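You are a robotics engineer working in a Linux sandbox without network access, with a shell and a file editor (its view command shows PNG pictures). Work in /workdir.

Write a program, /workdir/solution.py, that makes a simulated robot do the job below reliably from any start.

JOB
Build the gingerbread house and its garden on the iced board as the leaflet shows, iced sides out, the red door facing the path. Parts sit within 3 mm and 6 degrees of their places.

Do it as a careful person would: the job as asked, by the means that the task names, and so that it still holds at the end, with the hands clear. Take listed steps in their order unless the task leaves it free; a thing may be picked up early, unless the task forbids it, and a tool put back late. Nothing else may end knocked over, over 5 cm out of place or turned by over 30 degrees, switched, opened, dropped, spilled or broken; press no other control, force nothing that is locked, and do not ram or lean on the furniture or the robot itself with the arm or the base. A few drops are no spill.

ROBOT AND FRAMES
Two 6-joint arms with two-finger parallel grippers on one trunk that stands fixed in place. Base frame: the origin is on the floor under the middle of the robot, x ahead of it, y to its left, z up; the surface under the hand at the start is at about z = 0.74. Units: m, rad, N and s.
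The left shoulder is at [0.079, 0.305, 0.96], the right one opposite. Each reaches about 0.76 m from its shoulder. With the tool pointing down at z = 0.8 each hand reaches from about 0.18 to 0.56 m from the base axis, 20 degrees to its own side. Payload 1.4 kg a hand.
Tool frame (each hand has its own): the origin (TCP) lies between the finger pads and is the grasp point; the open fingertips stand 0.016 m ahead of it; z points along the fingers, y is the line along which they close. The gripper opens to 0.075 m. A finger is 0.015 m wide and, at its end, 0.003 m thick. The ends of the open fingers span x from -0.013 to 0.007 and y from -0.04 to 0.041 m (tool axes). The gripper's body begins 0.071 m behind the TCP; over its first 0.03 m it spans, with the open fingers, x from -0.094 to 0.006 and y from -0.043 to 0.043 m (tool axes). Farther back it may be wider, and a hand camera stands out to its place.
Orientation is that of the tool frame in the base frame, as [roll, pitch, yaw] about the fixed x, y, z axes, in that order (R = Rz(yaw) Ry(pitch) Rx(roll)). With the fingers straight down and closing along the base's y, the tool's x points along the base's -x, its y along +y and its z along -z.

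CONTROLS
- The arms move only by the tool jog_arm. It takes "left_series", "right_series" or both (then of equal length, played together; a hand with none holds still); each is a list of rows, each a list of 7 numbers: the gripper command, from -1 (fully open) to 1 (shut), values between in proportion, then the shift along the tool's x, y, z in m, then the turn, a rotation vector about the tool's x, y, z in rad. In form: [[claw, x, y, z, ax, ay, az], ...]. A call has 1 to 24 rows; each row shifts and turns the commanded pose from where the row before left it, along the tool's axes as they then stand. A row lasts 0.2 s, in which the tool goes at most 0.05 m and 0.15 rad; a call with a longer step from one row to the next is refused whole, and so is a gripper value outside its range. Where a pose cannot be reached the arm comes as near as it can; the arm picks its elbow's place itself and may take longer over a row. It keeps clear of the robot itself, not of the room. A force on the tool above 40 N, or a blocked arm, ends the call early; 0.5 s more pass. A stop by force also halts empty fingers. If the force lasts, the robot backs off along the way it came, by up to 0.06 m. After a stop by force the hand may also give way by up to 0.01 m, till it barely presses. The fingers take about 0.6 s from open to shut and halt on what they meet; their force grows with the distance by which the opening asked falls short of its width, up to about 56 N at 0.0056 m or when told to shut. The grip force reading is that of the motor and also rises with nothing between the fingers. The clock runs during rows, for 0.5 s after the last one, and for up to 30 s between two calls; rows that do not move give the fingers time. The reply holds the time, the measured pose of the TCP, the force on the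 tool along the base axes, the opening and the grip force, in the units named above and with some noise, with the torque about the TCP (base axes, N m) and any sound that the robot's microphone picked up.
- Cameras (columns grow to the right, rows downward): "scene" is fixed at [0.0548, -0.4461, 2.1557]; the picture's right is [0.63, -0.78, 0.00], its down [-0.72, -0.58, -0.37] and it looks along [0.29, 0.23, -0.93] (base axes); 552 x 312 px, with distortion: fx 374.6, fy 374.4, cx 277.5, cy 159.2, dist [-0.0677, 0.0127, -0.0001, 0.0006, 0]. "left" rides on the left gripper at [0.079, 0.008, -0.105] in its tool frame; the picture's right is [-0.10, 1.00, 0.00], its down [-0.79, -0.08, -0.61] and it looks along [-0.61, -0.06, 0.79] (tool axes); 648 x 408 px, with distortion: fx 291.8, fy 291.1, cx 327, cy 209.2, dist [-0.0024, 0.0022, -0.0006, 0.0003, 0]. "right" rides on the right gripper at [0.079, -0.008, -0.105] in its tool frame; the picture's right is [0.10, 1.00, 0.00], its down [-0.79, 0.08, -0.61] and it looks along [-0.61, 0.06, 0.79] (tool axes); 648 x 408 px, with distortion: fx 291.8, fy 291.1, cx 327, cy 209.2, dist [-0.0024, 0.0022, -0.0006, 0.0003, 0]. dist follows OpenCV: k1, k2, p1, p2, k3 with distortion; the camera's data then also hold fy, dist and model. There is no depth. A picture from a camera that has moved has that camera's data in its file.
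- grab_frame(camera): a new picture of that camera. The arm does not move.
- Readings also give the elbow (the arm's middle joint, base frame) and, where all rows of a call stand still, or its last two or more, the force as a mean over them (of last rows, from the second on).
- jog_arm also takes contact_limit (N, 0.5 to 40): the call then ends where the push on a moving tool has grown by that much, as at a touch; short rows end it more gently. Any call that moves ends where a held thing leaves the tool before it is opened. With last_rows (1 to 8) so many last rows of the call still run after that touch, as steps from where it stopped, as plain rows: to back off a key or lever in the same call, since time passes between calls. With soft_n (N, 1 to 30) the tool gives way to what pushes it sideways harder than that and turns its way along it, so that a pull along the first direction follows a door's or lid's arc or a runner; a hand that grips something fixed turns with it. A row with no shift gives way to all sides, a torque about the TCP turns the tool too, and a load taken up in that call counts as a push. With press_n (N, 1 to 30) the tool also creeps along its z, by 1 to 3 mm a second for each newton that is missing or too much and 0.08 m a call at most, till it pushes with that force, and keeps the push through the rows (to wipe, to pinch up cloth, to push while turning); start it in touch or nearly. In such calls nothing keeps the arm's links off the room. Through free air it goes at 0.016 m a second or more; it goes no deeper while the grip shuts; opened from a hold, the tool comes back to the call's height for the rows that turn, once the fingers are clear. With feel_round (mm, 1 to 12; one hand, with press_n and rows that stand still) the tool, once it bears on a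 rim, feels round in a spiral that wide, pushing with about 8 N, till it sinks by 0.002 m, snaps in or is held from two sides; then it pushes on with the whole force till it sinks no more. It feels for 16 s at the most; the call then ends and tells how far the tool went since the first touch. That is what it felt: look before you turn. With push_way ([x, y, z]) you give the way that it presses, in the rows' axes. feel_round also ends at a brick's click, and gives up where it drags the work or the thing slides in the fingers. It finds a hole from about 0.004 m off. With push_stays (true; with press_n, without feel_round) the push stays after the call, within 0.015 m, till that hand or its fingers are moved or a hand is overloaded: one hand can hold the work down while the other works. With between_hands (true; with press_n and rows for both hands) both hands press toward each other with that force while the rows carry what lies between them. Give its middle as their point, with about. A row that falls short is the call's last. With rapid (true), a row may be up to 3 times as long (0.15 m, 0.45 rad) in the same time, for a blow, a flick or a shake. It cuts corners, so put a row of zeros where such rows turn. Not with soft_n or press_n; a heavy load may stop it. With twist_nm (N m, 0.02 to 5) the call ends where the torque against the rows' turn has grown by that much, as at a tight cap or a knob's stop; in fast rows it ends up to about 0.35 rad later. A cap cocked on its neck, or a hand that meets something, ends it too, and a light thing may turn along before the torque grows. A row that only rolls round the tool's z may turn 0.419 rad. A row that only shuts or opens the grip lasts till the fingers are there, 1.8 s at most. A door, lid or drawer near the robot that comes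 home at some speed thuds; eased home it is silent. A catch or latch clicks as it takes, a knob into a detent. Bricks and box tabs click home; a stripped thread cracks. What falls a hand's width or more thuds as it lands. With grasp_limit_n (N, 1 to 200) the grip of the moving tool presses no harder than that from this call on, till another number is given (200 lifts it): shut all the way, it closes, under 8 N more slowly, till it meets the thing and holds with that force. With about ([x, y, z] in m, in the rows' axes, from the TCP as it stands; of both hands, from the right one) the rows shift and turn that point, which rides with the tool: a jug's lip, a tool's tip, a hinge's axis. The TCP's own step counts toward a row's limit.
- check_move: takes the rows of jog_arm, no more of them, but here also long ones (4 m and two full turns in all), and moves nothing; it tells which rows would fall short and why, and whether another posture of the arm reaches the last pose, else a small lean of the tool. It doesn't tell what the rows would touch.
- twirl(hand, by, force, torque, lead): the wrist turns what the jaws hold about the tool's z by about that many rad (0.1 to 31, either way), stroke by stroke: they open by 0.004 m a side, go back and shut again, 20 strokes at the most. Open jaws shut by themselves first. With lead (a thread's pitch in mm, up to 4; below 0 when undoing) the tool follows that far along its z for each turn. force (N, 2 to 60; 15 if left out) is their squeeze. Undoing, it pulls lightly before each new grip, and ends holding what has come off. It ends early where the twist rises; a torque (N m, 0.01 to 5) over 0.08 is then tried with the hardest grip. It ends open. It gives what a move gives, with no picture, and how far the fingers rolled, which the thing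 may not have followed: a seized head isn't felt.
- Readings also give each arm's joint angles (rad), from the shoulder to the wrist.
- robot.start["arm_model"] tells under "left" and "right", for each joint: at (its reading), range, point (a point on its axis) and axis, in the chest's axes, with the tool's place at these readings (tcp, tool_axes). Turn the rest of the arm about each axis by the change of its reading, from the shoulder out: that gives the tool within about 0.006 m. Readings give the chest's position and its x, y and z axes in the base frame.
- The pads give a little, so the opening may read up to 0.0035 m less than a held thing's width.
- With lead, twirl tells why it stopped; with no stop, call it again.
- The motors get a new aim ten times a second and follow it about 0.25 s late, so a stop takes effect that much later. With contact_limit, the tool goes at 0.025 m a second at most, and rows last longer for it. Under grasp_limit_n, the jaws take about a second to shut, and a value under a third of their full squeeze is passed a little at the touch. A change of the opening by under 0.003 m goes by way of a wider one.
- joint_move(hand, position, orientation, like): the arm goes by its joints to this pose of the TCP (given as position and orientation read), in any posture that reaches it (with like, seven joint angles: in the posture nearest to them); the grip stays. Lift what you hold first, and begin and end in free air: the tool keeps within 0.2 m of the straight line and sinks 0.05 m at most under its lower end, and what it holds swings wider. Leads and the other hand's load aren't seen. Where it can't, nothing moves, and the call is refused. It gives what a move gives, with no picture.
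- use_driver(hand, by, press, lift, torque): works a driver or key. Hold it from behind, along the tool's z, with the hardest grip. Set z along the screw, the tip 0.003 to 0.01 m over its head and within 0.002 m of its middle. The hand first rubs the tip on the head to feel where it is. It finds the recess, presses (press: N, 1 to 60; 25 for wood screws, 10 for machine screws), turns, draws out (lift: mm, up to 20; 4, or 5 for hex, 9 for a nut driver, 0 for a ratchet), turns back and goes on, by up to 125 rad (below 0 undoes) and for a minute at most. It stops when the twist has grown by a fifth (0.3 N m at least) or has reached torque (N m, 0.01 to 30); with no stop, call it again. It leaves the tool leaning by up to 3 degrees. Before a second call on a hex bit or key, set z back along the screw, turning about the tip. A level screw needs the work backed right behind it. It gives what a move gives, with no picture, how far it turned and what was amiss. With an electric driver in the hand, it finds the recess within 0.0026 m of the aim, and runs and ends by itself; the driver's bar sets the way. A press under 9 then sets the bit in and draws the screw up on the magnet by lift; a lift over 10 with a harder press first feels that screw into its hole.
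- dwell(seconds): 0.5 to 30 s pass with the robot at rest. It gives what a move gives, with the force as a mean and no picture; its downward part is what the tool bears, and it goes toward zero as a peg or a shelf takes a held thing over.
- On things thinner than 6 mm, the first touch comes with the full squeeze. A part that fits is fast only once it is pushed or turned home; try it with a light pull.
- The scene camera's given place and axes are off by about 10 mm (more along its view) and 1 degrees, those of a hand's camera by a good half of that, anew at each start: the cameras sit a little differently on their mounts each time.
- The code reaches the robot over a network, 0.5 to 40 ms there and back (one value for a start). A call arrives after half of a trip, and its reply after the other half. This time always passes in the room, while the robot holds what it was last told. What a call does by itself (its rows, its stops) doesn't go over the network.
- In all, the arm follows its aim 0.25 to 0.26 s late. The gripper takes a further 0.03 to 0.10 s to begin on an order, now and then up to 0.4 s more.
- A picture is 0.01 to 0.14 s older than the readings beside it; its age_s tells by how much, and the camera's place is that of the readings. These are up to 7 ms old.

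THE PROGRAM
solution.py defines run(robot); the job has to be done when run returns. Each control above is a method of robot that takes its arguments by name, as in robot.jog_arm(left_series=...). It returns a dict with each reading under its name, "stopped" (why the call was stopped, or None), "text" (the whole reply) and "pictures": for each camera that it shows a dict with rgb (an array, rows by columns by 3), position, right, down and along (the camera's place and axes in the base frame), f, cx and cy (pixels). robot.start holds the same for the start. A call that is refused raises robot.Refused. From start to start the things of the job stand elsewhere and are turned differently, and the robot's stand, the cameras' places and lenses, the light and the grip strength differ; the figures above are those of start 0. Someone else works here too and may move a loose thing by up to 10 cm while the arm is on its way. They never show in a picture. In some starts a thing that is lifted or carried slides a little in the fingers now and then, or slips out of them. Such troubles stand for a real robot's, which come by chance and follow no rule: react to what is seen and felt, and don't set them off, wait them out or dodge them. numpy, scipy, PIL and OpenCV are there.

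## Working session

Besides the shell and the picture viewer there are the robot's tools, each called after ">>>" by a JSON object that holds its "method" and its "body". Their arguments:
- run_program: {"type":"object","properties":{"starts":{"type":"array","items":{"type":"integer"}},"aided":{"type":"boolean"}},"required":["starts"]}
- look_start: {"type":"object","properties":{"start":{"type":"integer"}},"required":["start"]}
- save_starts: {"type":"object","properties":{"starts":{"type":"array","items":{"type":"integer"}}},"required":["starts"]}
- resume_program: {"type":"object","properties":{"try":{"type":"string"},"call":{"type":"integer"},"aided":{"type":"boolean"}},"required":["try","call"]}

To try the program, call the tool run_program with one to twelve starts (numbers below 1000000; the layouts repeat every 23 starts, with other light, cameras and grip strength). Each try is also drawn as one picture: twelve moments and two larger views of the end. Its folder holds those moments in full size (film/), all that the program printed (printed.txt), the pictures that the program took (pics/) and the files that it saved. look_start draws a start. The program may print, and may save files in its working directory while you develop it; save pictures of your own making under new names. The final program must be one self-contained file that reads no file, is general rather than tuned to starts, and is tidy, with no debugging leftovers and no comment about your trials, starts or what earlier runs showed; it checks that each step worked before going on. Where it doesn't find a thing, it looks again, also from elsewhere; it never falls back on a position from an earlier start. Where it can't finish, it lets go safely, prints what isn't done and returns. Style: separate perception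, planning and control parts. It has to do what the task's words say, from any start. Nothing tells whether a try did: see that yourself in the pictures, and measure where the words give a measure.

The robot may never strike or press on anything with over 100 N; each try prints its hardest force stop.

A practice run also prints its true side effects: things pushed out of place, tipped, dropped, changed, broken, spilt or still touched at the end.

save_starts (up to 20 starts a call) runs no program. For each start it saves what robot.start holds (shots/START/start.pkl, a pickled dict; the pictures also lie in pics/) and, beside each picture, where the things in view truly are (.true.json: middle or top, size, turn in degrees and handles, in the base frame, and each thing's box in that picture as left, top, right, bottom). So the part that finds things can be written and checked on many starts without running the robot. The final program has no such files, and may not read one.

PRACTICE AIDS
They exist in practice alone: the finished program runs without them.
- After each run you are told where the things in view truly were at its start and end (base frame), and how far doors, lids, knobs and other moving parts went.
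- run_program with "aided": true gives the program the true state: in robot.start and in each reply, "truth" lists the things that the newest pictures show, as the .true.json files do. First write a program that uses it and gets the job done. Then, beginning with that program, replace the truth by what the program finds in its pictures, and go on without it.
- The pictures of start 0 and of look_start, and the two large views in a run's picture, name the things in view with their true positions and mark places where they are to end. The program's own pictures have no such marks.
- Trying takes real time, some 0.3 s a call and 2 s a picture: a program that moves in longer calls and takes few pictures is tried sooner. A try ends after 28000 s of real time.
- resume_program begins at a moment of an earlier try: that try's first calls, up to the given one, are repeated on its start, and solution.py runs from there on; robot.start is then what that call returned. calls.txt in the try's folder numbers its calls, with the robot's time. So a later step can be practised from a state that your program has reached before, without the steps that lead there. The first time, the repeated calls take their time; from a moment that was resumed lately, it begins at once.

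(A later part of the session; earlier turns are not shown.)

```bash
cd /workdir && cat src/70_motion.py src/55_world.py
```

```text
# ============================================================================
# Control: moving soft arms with friction in their joints
# ============================================================================

FRICTION = np.array([0.005, 0.014, 0.009, 0.0095, 0.008, 0.007])  # lag of each joint, rad
HOLDING = 1.6  # the least squeeze, in N, at which the fingers count as holding something
STRAIN = 0.055  # a tool that lags by this much pushes with some 10 N


def in_rows(start, goals):
    """Poses that lead through the goals in steps short enough for a row."""
    poses = [start]
    for goal in goals:
        step = offset(poses[-1], goal)
        poses += list(between(poses[-1], goal, int(max(norm(step[:3]) / 0.045, norm(step[3:]) / 0.14)) + 1))
    return poses[1:]


class Drive:
    """Moves one arm. Joints lag their command by their friction, which it makes up for."""

    def __init__(self, robot, world, arm):
        self.robot, self.world, self.arm = robot, world, arm
        self.command = arm.read_pose(arm.joints)
        self.grip = float(1 - 2 * min(arm.opening / FULL_OPENING, 1))
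        self.droop = np.zeros(6)

    def send(self, postures, grip=None):
        """Command the postures, one a row, and then a row in which only the grip may change."""
        grip = self.grip if grip is None else grip
        poses = in_rows(self.command, self.arm.read_pose(postures))
        poses.append(poses[-1])
        while poses:
            poses = self.play(poses[:24], grip) + poses[24:]

    def play(self, poses, grip):
        """One call; returns the poses that remain if a merely light hold has ended it early."""
        rows = [[self.grip] + offset(a, b).tolist() for a, b in zip([self.command] + poses, poses)]
        rows[-1][0] = self.grip = grip
        reply = self.robot.jog_arm(**{self.arm.name + "_series": rows})
        for arm in self.world.arms:
            arm.take_reading(reply)
        cut_short = "out of reach" in reply["text"]
        self.command = self.arm.read_pose(self.arm.joints) if reply["stopped"] or cut_short else poses[-1]
        if any(arm.held and arm.squeeze < HOLDING for arm in self.world.arms):
            raise Stuck("a piece has slipped out of the fingers")
        if cut_short:
            raise Stuck("the %s arm cannot get there" % self.arm.name)
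        if not reply["stopped"]:
            return []
        if "held thing" not in reply["stopped"]:
            raise Stuck("the %s arm was stopped: %s" % (self.arm.name, reply["stopped"]))
        nearest = np.argmin([norm(offset(self.command, pose) * np.repeat((1, 0.2), 3)) for pose in poses])
        return in_rows(self.command, poses[nearest:])

    def regain(self):
        """A stop takes the command back to where the arm is, if the arm was pushed aside."""
        if np.abs(self.lag()).max() > 0.05:
            self.command = self.arm.read_pose(self.arm.joints)

    def lag(self):
        return self.arm.read_joints(self.command) - self.arm.joints - self.droop

    def learn(self, change):
        """After a free move, what lag is not friction is droop; a stretched arm lags for other reasons."""
        moved = (np.abs(change) > 0.012) & (self.arm.joints[2] > 0.7)
        self.droop += 0.25 * moved * np.clip(self.lag() - FRICTION * np.sign(change), -0.012, 0.012)

    def leg(self, a, b, obstacles):
        """Postures for the rows from a to b: slow near things, and towards both ends."""
        line = joint_line(a, b, 0.02)
        done = np.abs(line - a).max(axis=1)
        pace = np.minimum(np.interp(self.arm.boxes(line).gap(obstacles), (0.005, 0.035), (0.025, 0.09)),
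                          0.025 + 0.7 * np.minimum(done, done[-1] - done))
        rows = np.r_[0, np.cumsum(2 * np.diff(done) / (pace[1:] + pace[:-1]))]
        shares = np.interp(np.linspace(0, rows[-1], int(rows[-1]) + 2)[1:], rows, np.linspace(0, 1, len(line)))
        return a + np.outer(shares, b - a) + self.droop + FRICTION * np.clip((b - a) / 0.003, -1, 1)

    def travel(self, path):
        """Go through postures in the free air."""
        obstacles = self.world.around(self.arm)
        legs = [(a, b) for a, b in zip([self.arm.joints] + path, path) if np.abs(b - a).max() > 0.002]
        if legs:
            self.send(np.concatenate([self.leg(a, b, obstacles) for a, b in legs]))
            self.learn(legs[-1][1] - legs[-1][0])

    def glide(self, *goals, pace=0.012, free=True, load=0.0):
        """Move the true tool straight through poses nearby, by the pace in each row."""
        arm, poses, ways = self.arm, [self.arm.tool.pose], []
        for goal in goals:
            step = offset(poses[-1], goal)
            count = int(max(norm(step[:3]), 0.2 * norm(step[3:])) / pace) + 1
            poses += list(between(poses[-1], goal, count))
            ways += [count] * count
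        changes = arm.solve(np.array(poses))
        ways = np.clip(np.diff(changes, axis=0) * np.array(ways)[:, None] / 0.0015, -1, 1)
        backlash = arm.flaws.values[12:] * np.abs(ways) * (np.sign(ways) - arm.slack_side)
        before, rest = arm.joints, arm.joints + self.droop + load
        self.send(rest + np.r_[0.8 * FRICTION * ways[:1], changes[1:] - changes[0] + backlash + FRICTION * ways])
        if free and len(goals) == 1:
            self.learn(arm.joints - before)

    def settle(self, goal, spots, tolerance, tries=4):
        """Glide until spots on the tool are where the goal puts them; returns by how much they miss."""
        for _ in range(tries):
            if misfit(self.arm.tool.pose, goal, spots) < tolerance:
                break
            self.glide(goal)
        return misfit(self.arm.tool.pose, goal, spots)

    def draw_back(self):
        self.glide(self.arm.tool.pose @ shift(z=-STAND_OFF), pace=0.008, free=False)

    def jaws(self, width):
        """The jaws shake the joints loose, so the arm is first relieved of what it still lags."""
        self.send([self.arm.joints + 0.5 * self.droop], float(np.clip(1 - 2 * width / FULL_OPENING, -1, 1)))

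    def prepare(self, width):
        """The jaws step by whole millimetres from where they stand, so they start from shut."""
        self.jaws(0.0)
        self.jaws(width)

    def pinch(self, width):
        """Biscuits shatter under the full squeeze: ask for just a little less than the width."""
        self.jaws((width / MM // 2 * 2 + 0.4) * MM)
        return self.arm.squeeze > HOLDING

    def push(self, goal, stride):
        """Glide in strides against a load that the joints give way to; returns the share of the way made."""
        arm, start = self.arm, self.arm.tool.pose
        move, done = offset(start, goal), 0.0
        length = norm(move[:3])
        for _ in range(int(length / stride) + 10):
            if done > length - 0.002 or norm(offset(arm.read_pose(arm.joints), self.command)[:3]) > STRAIN:
                break
            self.press_on(start @ nudge(move * min((done + stride) / length, 1)))
            done = offset(start, arm.tool.pose)[:3] @ move[:3] / length
        return done / length

    def press_on(self, goal):
        """Glide on, keeping up the force that the joints already bear beyond their friction."""
        lag = self.lag()
        self.glide(goal, pace=0.004, free=False, load=lag - np.clip(lag, -FRICTION, FRICTION))


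# ============================================================================
# The world: what is believed to be where, and how pictures correct it
# ============================================================================

FACING = turn(z=-90 * DEG)
FURNITURE = Boxes(np.array([shift(0.6, 0, TABLE_Z - 0.2), shift(0.0, 0, 0.775), shift(0, 0, 1.3)]),
                  np.array([(0.7, 1.2, 0.2), (0.15, 0.42, 0.11), (0.06, 0.06, 0.5)]))
ON_TABLE = np.array([0.05, 0.05, 0.0007, 0.002, 0.002, 0.12])
SEATED = np.array([0.0007, 0.0004, 0.0006, 0.012, 0.006, 0.008])
IN_HAND = np.array([0.002, 0.0008, 0.002, 0.025, 0.04, 0.025])    # in the tool's axes
CREEP = np.array([0.0006, 0.00015, 0.0006, 0.005, 0.02, 0.005])
SLIDE = np.array([0.009, 0.0005, 0.009, 0.02, 0.25, 0.02])
ROLLS = {"stick": np.array([0, 0, 0, 0.4, 0, 0]), "cane": np.array([0, 0, 0, 0, 0, 0.12])}
STRAY = np.array([0.005, 0.005, 0.005, 0.1, 0.1, 0.1])
TURNINGS = nudges(np.c_[np.zeros((700, 3)), Rotation.random(700, random_state=1).as_rotvec()])
UNSEEN = Boxes(shift(0.55, 0, 0.78)[None], np.array([(0.3, 0.75, 0.1)]))  # where things not yet found may be


class World:
    def __init__(self, start):
        self.belief = Belief()
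        self.arms = [Arm(name, start, self.belief) for name in SIDES]
        self.overhead = Body("scene camera", local=read_camera(start["pictures"]["scene"]))
        self.belief.doubt(self.overhead, (0.008, 0.008, 0.015, 0.015, 0.015, 0.015))
        self.board = Body("board", board_shape(), local=shift(0.5, 0, BOARD_Z) @ FACING)
        self.leaflet = Body("leaflet", leaflet_shape(),
                            local=shift(0.7, 0, TABLE_Z) @ FACING @ turn(x=-27 * DEG))
        self.racks = [Body(name, rack_shape(name), local=shift(0.5, 0, RACK_Z) @ FACING) for name in RACKS]
        self.pieces = [Body(kind, SHAPES[kind], rack, seat)
                       for rack in self.racks for kind, seat in RACKS[rack.name]]
        self.homes = {piece: Place(piece.parent, piece.name, piece.name, piece.local) for piece in self.pieces}
        self.stands = {}  # where each piece was last taken from
        self.places = leaflet_steps(self.board)
        self.unknown = [self.board, self.leaflet] + self.racks
        for piece in self.pieces:
            self.belief.doubt(piece, SEATED)

    def other(self, arm):
        return self.arms[arm is self.arms[0]]

    def on(self, support):
        """A thing and the pieces that it carries."""
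        return [support] + [piece for piece in self.pieces if piece.parent is support]

    def things(self):
        return [body for body in [self.board, self.leaflet] + self.racks + self.pieces
                if not any(body.rides_on(missing) for missing in self.unknown)]

    def bodies(self):
        return self.things() + [body for arm in self.arms for body in arm.bodies()]

    def obstacles(self, without=()):
        """All that stands on the table."""
        held = [arm.held for arm in self.arms]
        boxes = [body.boxes() for body in self.things() if body not in held and body not in without]
        return Boxes.join([FURNITURE] + boxes + [UNSEEN] * any(
            body in self.unknown for body in [self.board] + self.racks))

    def around(self, arm):
        return Boxes.join([self.obstacles(), self.other(arm).boxes()])

    def jostle(self, piece, sigma, pivot=None):
        """A piece has been handled: it is known only this well, and a round one may have rolled."""
        self.belief.doubt(piece, sigma, pivot)
        self.belief.loosen(piece, ROLLS.get(piece.name, np.zeros(6)))

    def sway(self, angle=0.012):
        """The house has been touched: its gables may have tipped in their slots, taking the rest along."""
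        steps = {}
        for place in self.places:
            if place.piece is not None and place.kind in HOUSE:
                height, foot, pose = HOUSE[place.kind], shifts(place.pose[:3, 3] - (0, 0, 0.005)), place.piece.local
                move = shift(y=angle * height) if height else foot @ turn(x=-angle) @ inverse(foot)
                steps[place.piece] = offset(pose, move @ pose)
        if steps:
            self.belief.loosen_together(steps)

    def swayed(self, place):
        """By how much the gables have tipped away from the robot, where a wall or a roof is to meet them."""
        if place.kind not in ("wall", "roof") or place.support is not self.board:
            return 0.0
        spot = (0, 0, HOUSE[place.kind])
        return sum((apply(gable.piece.local, spot) - apply(gable.pose, spot))[1]
                   for gable in self.places if "gable" in gable.kind and gable.piece) / 2

    def claim(self, piece):
        """Note the place, if any, that a piece has been found in."""
        for place in self.places + [self.homes[piece]]:
            if place.piece in (None, piece) and place.bears(piece):
                piece.attach(place.support)
                place.piece = piece
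            elif place.piece is piece:
                place.piece = None

    def lose(self, piece):
        piece.attach(None)
        if piece not in self.unknown:
            self.unknown.append(piece)
        for place in self.places:
            if place.piece is piece:
                place.piece = None


class Eyes:
    """Takes pictures and fits the world to them."""

    def __init__(self, robot, world):
        self.robot, self.world, self.belief = robot, world, world.belief

    def view(self, arm=None):
        name = arm.name if arm else "scene"
        picture = self.robot.grab_frame(camera=name)["pictures"][name]
        if arm:
            arm.take_picture(picture)
        return View(picture, arm.camera if arm else self.world.overhead, self.world.bodies())

    def fit(self, views, wanted, stages):
        return Fit(self.belief, [view.but(bodies=self.world.bodies()) for view in views], wanted, stages)

    def match(self, views, wanted, judged, stages, share=0.5, edges=25):
        """Fit the wanted bodies; adopt the result if the judged ones agree with the views."""
        fit = self.fit(views, wanted, stages)
        count, found = fit.agreement(judged)
        if count >= edges and found >= share:
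            fit.accept()
            return True
        return False

    def surprises(self, views, piece):
        return [Surprise(view.but(bodies=self.world.bodies()), piece) for view in views]

    def choose(self, views, piece, others, guesses, sigma, pivot, beat, share):
        """Adopt the best of the fits that start from these poses of a piece, if it is good."""
        home, covariance, merits = piece.local, self.belief.covariance.copy(), []

        def suppose(pose):
            piece.put(pose)
            self.world.jostle(piece, sigma, pivot)

        for pose in guesses:
            suppose(pose)
            merits.append(self.fit(views, [piece] + others, NORMAL).merit([piece]))
        if max(merits) > beat:
            suppose(guesses[np.argmax(merits)])
            if self.match(views, [piece] + others, [piece], NORMAL, share):
                return True
        piece.local, self.belief.covariance = home, covariance
        return False

    def track(self, views, piece, others, stages):
        """Measure a held piece, which may have slid, along with other bodies; tell whether it was made out."""
        tool = piece.parent
        self.belief.loosen(piece, CREEP, tool.pose)
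        plain = self.fit(views, [piece] + others, stages)
        count, found = plain.agreement([piece])
        if found < (0.78 if stages is NORMAL else 0.6):
            slides = nudges(SLIDE * np.random.default_rng(0).standard_normal((2000, 6)))
            guesses = hunt(self.surprises(views, piece), piece.shape,
                           tool.pose @ slides @ piece.local, tool.pose, SLIDE / 4)
            if self.choose(views, piece, others, guesses, IN_HAND, tool.pose,
                           max(plain.merit([piece]), 0) + 0.12 * count + 8, 0.65):
                return True
        if found > 0.3 or others and plain.agreement(others)[1] > 0.6:
            plain.accept()
        return count >= 25 and found >= 0.5

    def review(self, views):
        """Measure all that is built; returns how well each piece in sight agrees with the views."""
        built = self.world.on(self.world.board)
        self.world.sway(0.02)
        for piece in built[1:]:
            self.belief.loosen(piece, SEATED)
        fit = self.fit(views, built, NORMAL)
        count, found = fit.agreement(built[:1])
        if count < 80 or found < 0.5:
            return {}
        fit.accept()
        agreements = {piece: fit.agreement([piece]) for piece in built[1:]}
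        return {piece: found for piece, (count, found) in agreements.items() if count >= 50}

    def calibrate(self, arm, view):
        """Where the hand's camera sits, from the fingers that it sees."""
        return self.match([view], arm.fingers, arm.fingers, NORMAL)

    def find(self, view, body, share=0.45):
        """Search the table for the board, the leaflet or a rack."""
        world, home = self.world, body.local
        if body not in world.unknown:
            world.unknown.append(body)
        members = world.on(body)
        body.local = frame(home[:3, 3], rot((0, 0, -np.pi / 2 - heading(home))) @ home[:3, :3])
        ground = Ground(view.but(bodies=world.bodies()), 0.005)
        radius = 0.36 if body is world.leaflet else 0.22
        world.unknown.remove(body)
        for likeness, pose in ground.candidates(body, members, radius, np.arange(-60, 61, 7.5) * DEG):
            body.local = pose
            self.belief.doubt(body, (0.05, 0.05, 0.02, 0.05, 0.1, 0.1) if body is world.leaflet else ON_TABLE)
            if likeness > 0.4 and self.match([view], members, members, ROUGH, share, 80):
                return True
        body.local = home
        world.unknown.append(body)
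        return False

    def find_stray(self, views, piece):
        """Search the views for a piece that lies or leans somewhere."""
        world, shape, rng = self.world, piece.shape, np.random.default_rng(0)
        surprises = self.surprises(views, piece)
        flat = np.concatenate([turns(2, np.arange(0, 360, 10) * DEG) @ turn(x=k * 90 * DEG) for k in (-1, 1)])
        eye, home = views[0].camera.pose[:3, 3], world.homes[piece]
        likely = [piece.pose, home.support.pose @ home.pose, world.stands.get(piece, piece.pose)] + [
            world.board.pose @ way.pose for place in world.places
            if place.kind == piece.name and place.piece is None for way in place.ways_in()[:2]]
        world.unknown.remove(piece)
        if self.choose(views, piece, [], likely, STRAY, None, 15, 0.7):
            world.claim(piece)
            return True
        for spot in surprises[0].blobs(shape):
            upward = (eye - spot) / (eye - spot)[2]
            lying_ = spot + 0.004 * upward + rng.normal(0, (0.012, 0.012, 0.003), (50, 1, 3))
            leaning = spot + rng.uniform(0, 0.05, (8, 700, 1)) * upward + rng.normal(0, 0.01, (8, 700, 3))
            guesses = [pose for middles, turnings in ((lying_, flat), (leaning, TURNINGS)) for pose in hunt(
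                surprises, shape, (shifts(middles) @ turnings @ shifts(-shape.middle)).reshape(-1, 4, 4),
                shifts(spot), STRAY * 1.5)]
            if self.choose(views, piece, [], guesses + likely, STRAY, None, 15, 0.5):
                world.claim(piece)
                return True
        world.unknown.append(piece)
        return False
```

```bash
cd /workdir && cat src/30_kit.py; cat dev/hooks.py dev/x1.py dev/sub.py
```

```text
# ============================================================================
# The kit: its pieces, their places in the racks and on the board
# ============================================================================
# A piece stands in its x-z plane with its iced side towards -y. The board's and
# the racks' frames lie in the middle of their tops, x to the right, y away.

THICK = 6.7
SLOT = 7.7
STRIPE = 9.19
TENON = 11.3
APEX = 107.8
SWEET = (2.37, 2.2)
BOARD_Z, RACK_Z = 0.765, 0.758


def slab(shape, x0, z0, x1, z1, lean=0.0):
    shape.block((x0, -THICK / 2, z0), (x1, THICK / 2, z1), lean * DEG)


def gable_shape(door):
    def on_slope(run, rise):
        return (run + rise) * 0.5 ** 0.5, APEX + (rise - run) * 0.5 ** 0.5

    shape = Shape()
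    shape.panel(mirrored([
        (25, -TENON), (25, 0), (57.8, 0), (57.8, APEX - 57.8), (47.1, APEX - 47.1), (47.1, 28.8),
        (37.5, 28.8), (37.5, APEX - 37.5), on_slope(37.15, 0), on_slope(37.15, 6), on_slope(35.9, 11.5),
        on_slope(25.3, 11.5), on_slope(24.05, 6), on_slope(24.05, 0), (0, APEX)]))
    shape.pipe([(-31.4, 69.3), (0, 100.5), (31.4, 69.3)], 1.6, 1.6)
    if door:
        doorway = np.r_[[(13, 3.5)], arc(0, 29.9, 13, None, 0, 180, 9), [(-13, 3.5)]]
        shape.ice(doorway, "red")
        shape.pipe(doorway, 2.1, 1.6)
        shape.pipe(arc(0, 68.35, 9.05, None, 0, 359.9, 13), 3.2, 1.9, "green")
        for k, paint in enumerate(("red", "green", "yellow", "red")):
            for side in (-1, 1):
                shape.sweet(side * 23.5, 10 + 11.9 * k, paint, *SWEET)
        shape.sweet(7.05, 19.3, "yellow", 2, 2.2)
    else:
        shape.ice(arc(0, 48.05, 16.1, count=18), "pane")
        for line in (arc(0, 48.05, 16.1, None, 0, 359.9, 19),
                     [(-16.1, 48.05), (16.1, 48.05)], [(0, 31.95), (0, 64.15)]):
            shape.pipe(line, 2.1, 1.6)
        for k in range(-2, 3):
            shape.sweet(12.1 * k, 13.7, "icing", *SWEET)
    slab(shape, -57.8, 0, 57.8, 28.8)
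    slab(shape, -37.5, 28.8, 37.5, APEX - 37.5)
    peak = APEX * 0.5 ** 0.5
    slab(shape, -peak, peak - 53, 53 - peak, peak, 45)
    slab(shape, 24 - peak, peak, 37.2 - peak, peak + 11.5, 45)
    slab(shape, peak - 37.2, peak, peak - 24, peak + 11.5, -45)
    slab(shape, -57.8, 28.8, -47.1, 60)
    slab(shape, 47.1, 28.8, 57.8, 60)
    slab(shape, -25, -TENON, 25, 0)
    return shape.finish()


def wall_shape():
    shape = Shape()
    shape.panel(mirrored([(35.6, 0), (35.6, 31.5), (44.9, 31.5), (44.9, 0), (55.9, 0), (55.9, 58)]))
    for x in (-16.15, 16.15):
        shape.ice(rectangle(x - 8.9, 18.2, x + 8.9, 37.8), "pane")
        for k in (-1, 0, 1):
            shape.pipe([(x + 8.9 * k, 17.5), (x + 8.9 * k, 38.5)], 2.1, 1.6)
            shape.pipe([(x - 9.6, 28 + 9.8 * k), (x + 9.6, 28 + 9.8 * k)], 2.1, 1.6)
    slab(shape, -55.9, 0, 55.9, 58)
    return shape.finish()


def roof_shape():
    shape = Shape()
    shape.panel(rectangle(-62, 0, 62, 88), [rectangle(35.2 * k, 49.2, 45.3 * k, 65.6) for k in (-1, 1)])
    for z, paint, count in ((79.7, "green", 6), (62.55, "red", 3), (44.5, "yellow", 6),
                            (29.6, "green", 6), (15.2, "red", 6)):
        for x in 19.16 * (np.arange(count) - (count - 1) / 2):
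            shape.pipe(arc(x, z, 9.85, 10.0, 180, 360, 7), 1.6, 1.6)
            shape.sweet(x, z - 2.2, paint, *SWEET)
    slab(shape, -62, 0, 62, 88)
    return shape.finish()


def tree_shape(crown, paint, sweets, sweet_paints):
    shape = Shape()
    height = crown[-1][1]
    shape.panel(mirrored([(8, -TENON), (8, 0)] + crown[:-1] + [(1.45, height)]))
    shape.ice(inset(mirrored(crown[:-1] + [(0, height + 2.4)]), 1.6), paint)
    for (x, z), sweet_paint in zip(sweets, itertools.cycle(sweet_paints)):
        shape.sweet(x, z, sweet_paint, *SWEET)
    for (wide, low), (_, high) in zip(crown[::2], crown[1::2]):
        slab(shape, -wide, low, wide, (low + high) / 2)
        slab(shape, -0.7 * wide, (low + high) / 2, 0.7 * wide, high)
    slab(shape, -8, -TENON, 8, 0)
    return shape.finish()


def fence_shape():
    shape = Shape()
    shape.panel(mirrored([(18, -TENON), (18, 0), (30, 0), (30, 24.6), (22.5, 32.35),
                          (15, 24.6), (7.5, 32.35), (0, 24.6)]))
    for z in (8.7, 19.8):
        shape.pipe([(-27.2, z), (27.2, z)], 1.6, 1.6)
    for k in (-3, -1, 1, 3):
        shape.pipe([(7.55 * k, 3.7), (7.55 * k, 28.5)], 2.1, 1.6)
    slab(shape, -30, 0, 30, 32.4)
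    slab(shape, -18, -TENON, 18, 0)
    return shape.finish()


def cane_shape():
    shape = Shape()
    angle = np.r_[0, np.linspace(0, np.pi, 9), np.pi]
    sides = np.c_[np.cos(angle), 0 * angle, -np.sin(angle)]
    hubs = np.c_[np.full(11, 10.06), np.zeros(11), np.r_[-12, np.full(9, 52.1), 50.2]]
    shape.candy(hubs - 10.06 * sides, sides, 3.85, 16.3)
    shape.block((-3.9, -3.9, -12), (3.9, 3.9, 50))
    shape.block((-3.9, -3.9, 50), (24, 3.9, 66))
    return shape.finish()


def stick_shape():
    shape = Shape()
    shape.candy(np.array([(-60, 0, 0), (60, 0, 0)]), [(0, 0, -1)] * 2, 5.4, 17.2)
    shape.block((-60, -5.4, -5.4), (60, 5.4, 5.4))
    return shape.finish()


def socket(kind, x, y):
    """Outline of the hole that a piece stands in."""
    if kind == "cane":
        return arc(x, y, 4.2, count=14)
    half = {"gable": 25.8, "wall": 56.5, "roof": 62.6, "tree": 8.5, "fence": 18.6}[kind.split()[-1]]
    return rectangle(x - half, y - SLOT / 2, x + half, y + SLOT / 2)


def board_shape():
    shape = Shape()
    shape.box((-137, -122, -25), (137, 122, -13), "slate")
    shape.loft([lying(rectangle(i - 125, i - 110, 125 - i, 110 - i), z)
                for i, z in ((0, -13), (0, -1.55), (1.55, 0))], "snow")
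    shape.block((-125, -110, -13), (125, 110, 0))
    for place in leaflet_steps():
        if place.kind not in ("wall", "roof", "stick"):
            shape.face([lying(socket(place.kind, *place.pose[:2, 3] / MM), 0.05)], "hole")
    for k in range(6):
        shape.face([lying(arc(3 * (-1) ** k, -21 - 15.57 * k, 5.8, count=14), 0.4)], "button")
    return shape.finish()


def rack_shape(name):
    shape, half_length = Shape(), 145 if name == "panel rack" else 120
    shape.box((-half_length, -75, -18), (half_length, 75, 0), "wood")
    for kind, seat in RACKS[name]:
        if kind != "stick":
            shape.face([lying(socket(kind, *seat[:2, 3] / MM), 0.05)], "slot")
    for x in (-40, 40) if name == "garden rack" else ():
        for near, far, top in ((40.9, 45.9, 13), (45.9, 58.9, 8.2), (58.9, 63.9, 13)):
            shape.box((x - 4, near, 0), (x + 4, far, top), "wood")
    return shape.finish()


def leaflet_shape():
    shape = Shape()
    shape.box((-200, -1, 0), (200, 1, 286), "snow", solid=False)
    shape.block((-210, -5, 0), (210, 40, 296))
    return shape.finish()


def at(x, y, z=0.0, yaw=0.0):
    return shift(x * MM, y * MM, z * MM) @ turn(z=yaw * DEG)


def roof_place(side):
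    return at(0, 35.55, APEX, 90 * side) @ turn(x=-45 * DEG) @ at(0, -THICK / 2, -88)


SHAPES = {
    "door gable": gable_shape(True), "window gable": gable_shape(False),
    "wall": wall_shape(), "roof": roof_shape(), "stick": stick_shape(),
    "cane": cane_shape(), "fence": fence_shape(),
    "tall tree": tree_shape(
        [(26.4, 0), (10.3, 29.1), (20.1, 29.1), (6, 54.1), (13.2, 54.1), (0, 78.4)], "green",
        [(0, 60.5), (5.8, 40.8), (-6.7, 36), (0, 23.5), (10.6, 11.6), (-11.9, 9.5)], ("yellow", "red")),
    "small tree": tree_shape(
        [(20.7, 0), (8.3, 21.4), (15.9, 21.4), (4.9, 40), (10.4, 40), (0, 57.8)], "icing",
        [(0, 45.3), (4.7, 30.9), (-5.4, 27.3), (0, 18.2), (8.5, 9.3), (-9.7, 7.5)], ("blue",))}

JOINTS = {kind: np.array(spots) * MM for kind, spots in {  # where a piece meets the others
    "door gable": [(-25, 0, -TENON), (25, 0, -TENON)], "window gable": [(-25, 0, -TENON), (25, 0, -TENON)],
    "wall": [(-40, 0, 15), (40, 0, 15)], "roof": [(-40, 0, 57), (40, 0, 57)],
    "stick": [(-50, 0, 0), (50, 0, 0)], "cane": [(0, 0, -12)], "fence": [(-18, 0, -TENON), (18, 0, -TENON)],
    "tall tree": [(-8, 0, -TENON), (8, 0, -TENON)], "small tree": [(-8, 0, -TENON), (8, 0, -TENON)]}.items()}

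HOUSE = {  # the height at which the gables hold each part of the house
    "door gable": 0.0, "window gable": 0.0, "wall": 0.03, "roof": 0.09, "stick": 0.09}

RACKS = {
    "panel rack": [
        ("door gable", at(-71.4, 54.2, 0.5)), ("window gable", at(71.4, 54.2, 0.5)),
        ("roof", at(-71.4, 0, -11.5)), ("roof", at(71.4, 0, -11.5)),
        ("wall", at(-71.4, -54.2, -12)), ("wall", at(71.4, -54.2, -12))],
    "garden rack": [
        ("tall tree", at(-77.5, 2.3)), ("small tree", at(-3.5, 2.3)),
        ("fence", at(-79.8, -51.8, 0.5)), ("fence", at(-1.4, -51.8, 0.5)),
        ("cane", at(52.7, -52, -1.3) @ turn(y=0.05)), ("cane", at(62.7, 2, -1.3) @ turn(y=0.05)),
        ("stick", at(0, 52.4, 13.6))]}


class Place:
    """Where a piece goes on the board or in a rack, and the straight way by which it gets there."""

    def __init__(self, support, name, kind, pose, way=(0, 0, 1), depth=TENON, mouth=None):
        self.support, self.name, self.kind, self.pose = support, name, kind, pose
        self.way = np.array(way) / norm(way)
        self.depth = depth * MM  # this far back along its way, the piece is clear of all
        self.mouth = (mouth or depth) * MM  # and from here on it is guided
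        self.drop = 0.006 if kind == "stick" else 0.0  # a groove leaves no room for the fingers
        self.loose = kind in ("roof", "stick")  # these are not centred by what they rest on
        self.piece = None
        self.upright, self.lean = self, 0.0

    def ways_in(self):
        """A gable that the hand cannot hold upright over its slot may go in leaning."""
        leans = (12, 15, 18) if "gable" in self.kind and self.support.name == "board" else ()
        return [self] + [self.leaning(lean * DEG) for lean in leans]

    def leaning(self, lean):
        """This place, with the piece wedged in the mouth of its slot and leaning towards the robot."""
        sunk, foot = (SLOT - THICK * np.cos(lean)) / np.sin(lean), shifts(self.pose[:3, 3])
        pose = (foot @ at(0, 0.3 - SLOT / 2) @ turn(x=lean) @ at(0, THICK / 2, TENON - sunk)
                @ inverse(foot) @ self.pose)
        place = Place(self.support, self.name, self.kind, pose, pose[:3, 2], sunk + 1)
        place.upright, place.lean = self, lean
        return place

    def turned(self, yaw):
        return Place(self.support, self.name, self.kind, shifts(self.pose[:3, 3]) @ turn(z=yaw))

    def poses(self):
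        """All poses, alike to look at, in which the piece may be let go."""
        pose = shifts(self.way * self.drop) @ self.pose
        if self.kind != "stick":
            return pose[None]
        return np.array([pose @ turn(z=flip) @ turn(x=roll * DEG)
                         for flip in (0, np.pi) for roll in range(0, 360, 15)])

    def miss(self, piece):
        """From where the middle of a piece belongs to where it is, in the support's axes."""
        return apply(inverse(self.support.pose), piece.middle) - apply(self.pose, piece.shape.middle)

    def holds(self, piece, tolerance=0.003):
        pose = inverse(self.support.pose) @ piece.pose
        turned = norm(offset(self.pose, pose)[3:])
        if self.kind == "stick":
            turned = np.arccos(min(abs(self.pose[:3, 0] @ pose[:3, 0]), 1))
        return piece.name == self.kind and norm(self.miss(piece)) < tolerance and turned < tolerance * 35

    def bears(self, piece):
        """Whether the piece is down in this place, if not quite true."""
        return self.holds(piece, 0.007) and self.miss(piece) @ self.way < 0.0025


def leaflet_steps(board=None):
    return [Place(board, *step) for step in (
        ("back gable", "window gable", at(0, 75.8, 0, 180)),
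        ("front gable", "door gable", at(0, -4.7)),
        ("left wall", "wall", at(-42.25, 35.55, 0, -90), (0, 0, 1), 71, 29.5),
        ("right wall", "wall", at(42.25, 35.55, 0, 90), (0, 0, 1), 71, 29.5),
        ("left roof", "roof", roof_place(-1), (-1, 0, 1)),
        ("right roof", "roof", roof_place(1), (1, 0, 1)),
        ("ridge", "stick", at(0, 35.55, 115.4, 90), (0, 0, 1), 2),
        ("left cane", "cane", at(-34.25, -54.05, -1, 180)),
        ("right cane", "cane", at(34.25, -54.05, -1)),
        ("left tree", "tall tree", at(-88.6, -45)),
        ("right tree", "small tree", at(88.6, -45)),
        ("left fence", "fence", at(-58.25, -92.3)),
        ("right fence", "fence", at(58.25, -92.3)))]


def finger_shape(side):
    """A finger in the tool's axes; the inside of its tip lies at y = 0."""
    shape = Shape()
    z = np.array([-44.6, -32.9, -15.1, 13.8])
    front, back = np.full(4, 8.5), np.array([-65.2, -48.4, -33.1, -5.2])
    inner, outer = (z[-1] - z) * 0.057, np.array([20.3, 15.6, 7.9, 2.4])
    a, b, c, d = (np.c_[x, side * y, z] for x, y in
                  ((front, inner), (front, outer), (back, outer), (back, inner)))
    faces = [np.r_[b, a[::-1]], np.r_[a, d[::-1]], [a[-1], b[-1], c[-1], d[-1]]]
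    faces += [[p[i], p[i + 1], q[i + 1], q[i]] for p, q in ((c, b), (d, c)) for i in range(3)]
    for face in faces:
        shape.face([np.array(face)[::side]], "metal")

    def span(x0, x1, y0, y1, z0, z1):
        return (x0, min(side * y0, side * y1), z0), (x1, max(side * y0, side * y1), z1)

    shape.box(*span(-92, 9.5, 1, 26.5, -70, -43.7), "hidden")
    shape.box(*span(-92, 9.5, -33.5, 27.5, -77.5, -69), "hidden", solid=False)
    shape.block(*span(-6, 8.5, 0, 5, 2, 15.5))
    shape.block(*span(-17, 8.5, 1, 8.5, -14, 2))
    shape.block(*span(-32, 8.5, 2, 14, -28, -14))
    shape.block(*span(-48, 8.5, 2, 20, -44, -28))
    shape.block(*span(-15, -1, 0.5, 8, -35, 6.5), 44 * DEG)
    shape.block(*span(-11, 5, 2, 20, -85, -35), 48 * DEG)
    return shape.finish()


def palm_shape():
    """The gripper's body, its motor and its camera."""
    shape = Shape()
    shape.box((-94, -48, -101), (7, 48, -75), "hidden")
    shape.box((-75, -31, -205), (-13, 31, -101), "hidden")
    shape.box((-13, -14, -135), (68, 14, -105), "hidden")
    shape.box((68, -22, -132), (100, 22, -98), "hidden")
    return shape.finish()


def wake_shape():
    """The room behind a hand: for its wrist however bent, and for drawing back."""
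    shape = Shape()
    shape.box((-119, -75, -300), (31, 75, -130), "hidden")
    shape.block((-94, -48, -130), (7, 48, -101))
    shape.block((31, -24, -192), (104, 24, -96))
    return shape.finish()


def link_shapes():
    """Upper arm, forearm and wrist; the robot wants extra room round the elbow."""
    upper, fore, wrist = Shape(), Shape(), Shape()
    upper.box((-35, -40, -35), (35, 40, 299), "hidden")
    fore.box((-35, -35, 5), (275, 35, 95), "hidden")
    fore.block((-75, -75, -50), (75, 75, 135))
    wrist.box((-31, -35, -40), (105, 35, 80), "hidden")
    return [shape.finish() for shape in (upper, fore, wrist)]

# ---- development hooks (not part of the final program) ----
import pickle,time,zlib,base64,traceback
np.set_printoptions(precision=2,suppress=True,linewidth=190)
class Spy:
    def __init__(s,robot):
        s.robot=robot;s.start=robot.start;s.Refused=robot.Refused;s.n=0;s.log=[];s.truth=robot.start.get('truth');s.pics=0;s.t=0
    def __getattr__(s,name):
        f=getattr(s.robot,name)
        def call(**kw):
            s.n+=1;r=f(**kw)
            if r.get('truth'): s.truth=r['truth']
            s.t=r.get('time',s.t)
            k={a:b for a,b in r.items() if a!='pictures'}
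            k['pictures']={c:{a:b for a,b in p.items() if a!='rgb'} for c,p in (r.get('pictures') or {}).items()}
            for c,p in (r.get('pictures') or {}).items(): p['call']=s.n+CALL0;p['cam']=c;s.pics+=1
            s.log.append((name,kw,k))
            if r.get('stopped'): print('  !! call',s.n+CALL0,'STOPPED',r['stopped'])
            for line in r.get('text','').split('\n'):
                if any(w in line.lower() for w in ('sound','heard','thud','click','crack','short','reach','clear')) and name!='check_move': print('  !! call',s.n+CALL0,line[:300])
            return r
        return call
CALL0=0;SPY=None;B=None;FITS=[];STATES={}
def all_bodies(W): return [W.overhead,W.board,W.leaflet]+W.racks+W.pieces+[b for a in W.arms for b in [a.tool,a.camera]+a.fingers]
def get_state(B):
    W=B.world;L=all_bodies(W);T=L+[a.flaws for a in W.arms];ix=lambda b:None if b is None else T.index(b)
    plain=lambda o:{k:copy.deepcopy(v) for k,v in vars(o).items() if isinstance(v,(np.ndarray,float,int,bool,np.floating))}
    return dict(bodies=[(b.local.copy(),ix(b.parent)) for b in L],unknown=[ix(b) for b in W.unknown],slots=[(ix(t),r) for t,r in W.belief.slots.items()],cov=W.belief.covariance.copy(),
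      arms=[(plain(a),a.flaws.values.copy(),ix(a.held),plain(B.drives[a])) for a in W.arms],places=[ix(p.piece) for p in W.places])
def set_state(B,S):
    W=B.world;L=all_bodies(W);T=L+[a.flaws for a in W.arms];at_=lambda i:None if i is None else T[i]
    for b,(l,p) in zip(L,S['bodies']): b.local=l.copy();b.parent=at_(p)
    W.unknown=[T[i] for i in S['unknown']];W.belief.slots={T[i]:r for i,r in S['slots']};W.belief.covariance=S['cov'].copy()
    for a,(p,f,h,d) in zip(W.arms,S['arms']): vars(a).update(copy.deepcopy(p));a.flaws.values=f.copy();a.held=at_(h);vars(B.drives[a]).update(copy.deepcopy(d))
    for p,i in zip(W.places,S['places']): p.piece=at_(i)
def mark(tag='',quiet=False):
    STATES[SPY.n+CALL0]=get_state(B)
    if not quiet: print('== call %d t=%.0f real=%.0f %s'%(SPY.n+CALL0,SPY.t,time.time()-T0,tag),flush=True)
_V=View.__init__
def _vi(s,picture,camera,bodies): _V(s,picture,camera,bodies);s.call=(picture.get('call',0),camera.name.split()[0])
View.__init__=_vi
_F=Fit.__init__;STAGE={ROUGH:'R',NORMAL:'N',FINE:'F'}
def _fi(s,belief,views,wanted,stages=NORMAL):
    L=all_bodies(B.world) if B else None
    if B: S=get_state(B);S['cov']=S['cov'][np.triu_indices(len(S['cov']))].astype(np.float32)
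    if B: FITS.append(dict(state=S,views=[v.call for v in views],wanted=[L.index(b) for b in wanted],stages=stages))
    _F(s,belief,views,wanted,stages)
    if not B: return
    ag=['%s %d/%.2f'%(b.name,*s.agreement([b])) for b in wanted if s.agreement([b])[0]>10]
    mv=['%s %.1f/%.0f'%(b.name,norm(p[:3])*1e3,norm(p[3:])*1e3) for b,p in zip(s.free,s.step.reshape(-1,6)) if norm(p[:3])>7e-4 or norm(p[3:])>0.012]
    LAST[0]=('   fit%d %s %s: %s | %s'%(len(FITS)-1,STAGE.get(stages,'?'),' '.join('%d%s'%(c,n[0]) for c,n in FITS[-1]['views']),', '.join(ag),', '.join(mv)))
    if VERBOSE: print(LAST[0])
Fit.__init__=_fi
LAST=[''];_M=Eyes.match
def _ma(s,*a,**k):
    r=_M(s,*a,**k)
    if not r: print('   REJECTED' if VERBOSE else 'REJ'+LAST[0])
    return r
Eyes.match=_ma
_G=Drive.glide
def _gl(s,*goals,**k):
    goal=goals[-1];e0=goal[:3,3]-s.arm.tool.pose[:3,3];q0=s.arm.joints;want=s.arm.solve(goal)-s.arm.solve(s.arm.tool.pose)
    r=_G(s,*goals,**k);e=s.arm.tool.pose[:3,3]-goal[:3,3]
    if VERBOSE>1: print('   glide%d %s by %s left %s rot %.0f | dq %s miss %s'%(SPY.n+CALL0,s.arm.name[0],np.round(e0*1e3,1),np.round(e*1e3,1),norm(offset(goal,s.arm.tool.pose)[3:])*1e3,np.round(want*1e3).astype(int),np.round((s.arm.joints-q0-want)*1e3).astype(int)))
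    return r
Drive.glide=_gl
def _note(s,word,m):
    arm=next((a for a in s.world.arms if a.held),None)
    c=m.mean(axis=0)*1e3;d=(m[-1]-m[0])*500
    print(' %s%s(%.1f %.1f %.1f%s)'%(word[0] if word!='placed' else word,SPY.n+CALL0 if word!='hover' else '',*c,'' if norm(d)<.5 else ' ~%.1f'%norm(d)),end='\n' if word=='placed' else '' if word!='peck' else 'F%.0f'%norm(SPY.log[-1][2][arm.name+'_force']))
Builder.note=_note
_P=Drive.pinch
def _pi(s,w):
    r=_P(s,w)
    if not r or w>0.011 or not 3.5<s.arm.squeeze<11: print('   %d pinch %s %.1f -> %.1f mm %.1f N'%(SPY.n+CALL0,s.arm.name,w*1e3,s.arm.opening*1e3,s.arm.squeeze))
    return r
Drive.pinch=_pi
def _wrap(name):
    f=getattr(Builder,name)
    def g(s,*a):
        if name in('take','hand_over','insert'): print(' > %s%s %.1f %s'%(name,'' if s.route.place in s.world.places else ' VIA',s.route.cost,' '.join(desc(*h) for h in s.route.holds[(name!='take'):3 if name=='take' else 2])))
        else: print(' > %d %s %s'%(SPY.n+CALL0,name,a[0].name if a else ''),np.round(offset(a[0].pose,a[1])*1e3) if name=='shove' else '')
        try: return f(s,*a)
        finally: mark('',True)
    setattr(Builder,name,g)
for _n in ('take','hand_over','insert','search','locate','inspect','adjust','shove','stand_up'): _wrap(_n)
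_T=Eyes.track
def _tr(s,views,piece,*a):
    l0=piece.local;n=len(FITS);r=_T(s,views,piece,*a);d=offset(inverse(l0),inverse(piece.local))*1e3
    if not r: print('   TRACK FAILED',LAST[0])
    elif norm(d[:3])>3 or norm(d[3:])>60: print('   SLID fit%d'%n,np.round(d).astype(int))
    return r
Eyes.track=_tr
_CH=Builder.inspect
def _ch(s):
    had=[p for p in s.world.places if p.piece];_CH(s)
    print('   misses',' '.join('%s(%.1f %.1f %.1f)'%(p.name,*p.miss(p.piece)*1e3) for p in s.world.places if p.piece))
    for p in had:
        if not p.piece: print('   UNPLACED',p.name,LAST[0])
Builder.inspect=_ch
_RV=Eyes.review
def _rv(s,views):
    r=_RV(s,views)
    if not r or min(r.values())<0.55: print('   REVIEW',LAST[0])
    return r
Eyes.review=_rv
VERBOSE=1;STATE=None
def desc(a,g):
    P=g.poses;v=lambda x:''.join('%+d'%round(10*c) for c in x);return '%s(w%.0f %.0f,%.0f z%s y%s c%.1f)'%(a.name[0],g.widths*1e3,P[0,3]*1e3,P[2,3]*1e3,v(P[:3,2]),v(P[:3,1]),g.costs)
def run(robot):
    global SPY,B,T0
    T0=time.time();SPY=Spy(robot)
    import sys,io
    out=sys.stdout;buf=sys.stdout=io.StringIO()
    try: _run(robot)
    finally:
        sys.stdout=out;t=buf.getvalue();open('notes.txt','w').write(t)
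        keep=[l[:150] for l in t.split('\n') if any(w in l for w in ('Trying','SLID','UNPLACED','MISSING','!!','Error','end;','FAILED'))]
        print('\n'.join(keep[:6]+keep[6:][-5:]))
def _run(robot):
    global B
    if STATE:
        SPY.start,state=pickle.loads(zlib.decompress(base64.b64decode(STATE)));SPY.t=robot.start.get('time',0)
        for p in SPY.start['pictures'].values(): p['rgb']=np.zeros(p['rgb'],np.uint8)
    START=dict(SPY.start,pictures={c:dict(p,rgb=p['rgb'].shape) for c,p in SPY.start['pictures'].items()})
    B=Builder(SPY)
    if STATE: set_state(B,state)
    try: main(B)
    except Exception: print(traceback.format_exc())
    mark('end; pictures %d'%SPY.pics)
    print('MISSING',B.undone(),'cpu %.0f'%time.process_time())
    open('log.pkl','wb').write(zlib.compress(pickle.dumps(dict(log=SPY.log,fits=FITS,states=STATES,call0=CALL0,start=START))))
_RL=Builder.release
def _rl(s,seating): _RL(s,seating);mark(seating.place.name)
Builder.release=_rl

def main(B):
    if STATE: B.survey=lambda:None
    B.build();B.tidy_up()
VERBOSE=0
def sub(f,a,b):
    import glob
    f=glob.glob('/workdir/src/%s*'%f)[0] if f[0].isdigit() else f
    s=open(f).read();assert s.count(a)==1,(f,a[:60],s.count(a));open(f,'w').write(s.replace(a,b))
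```

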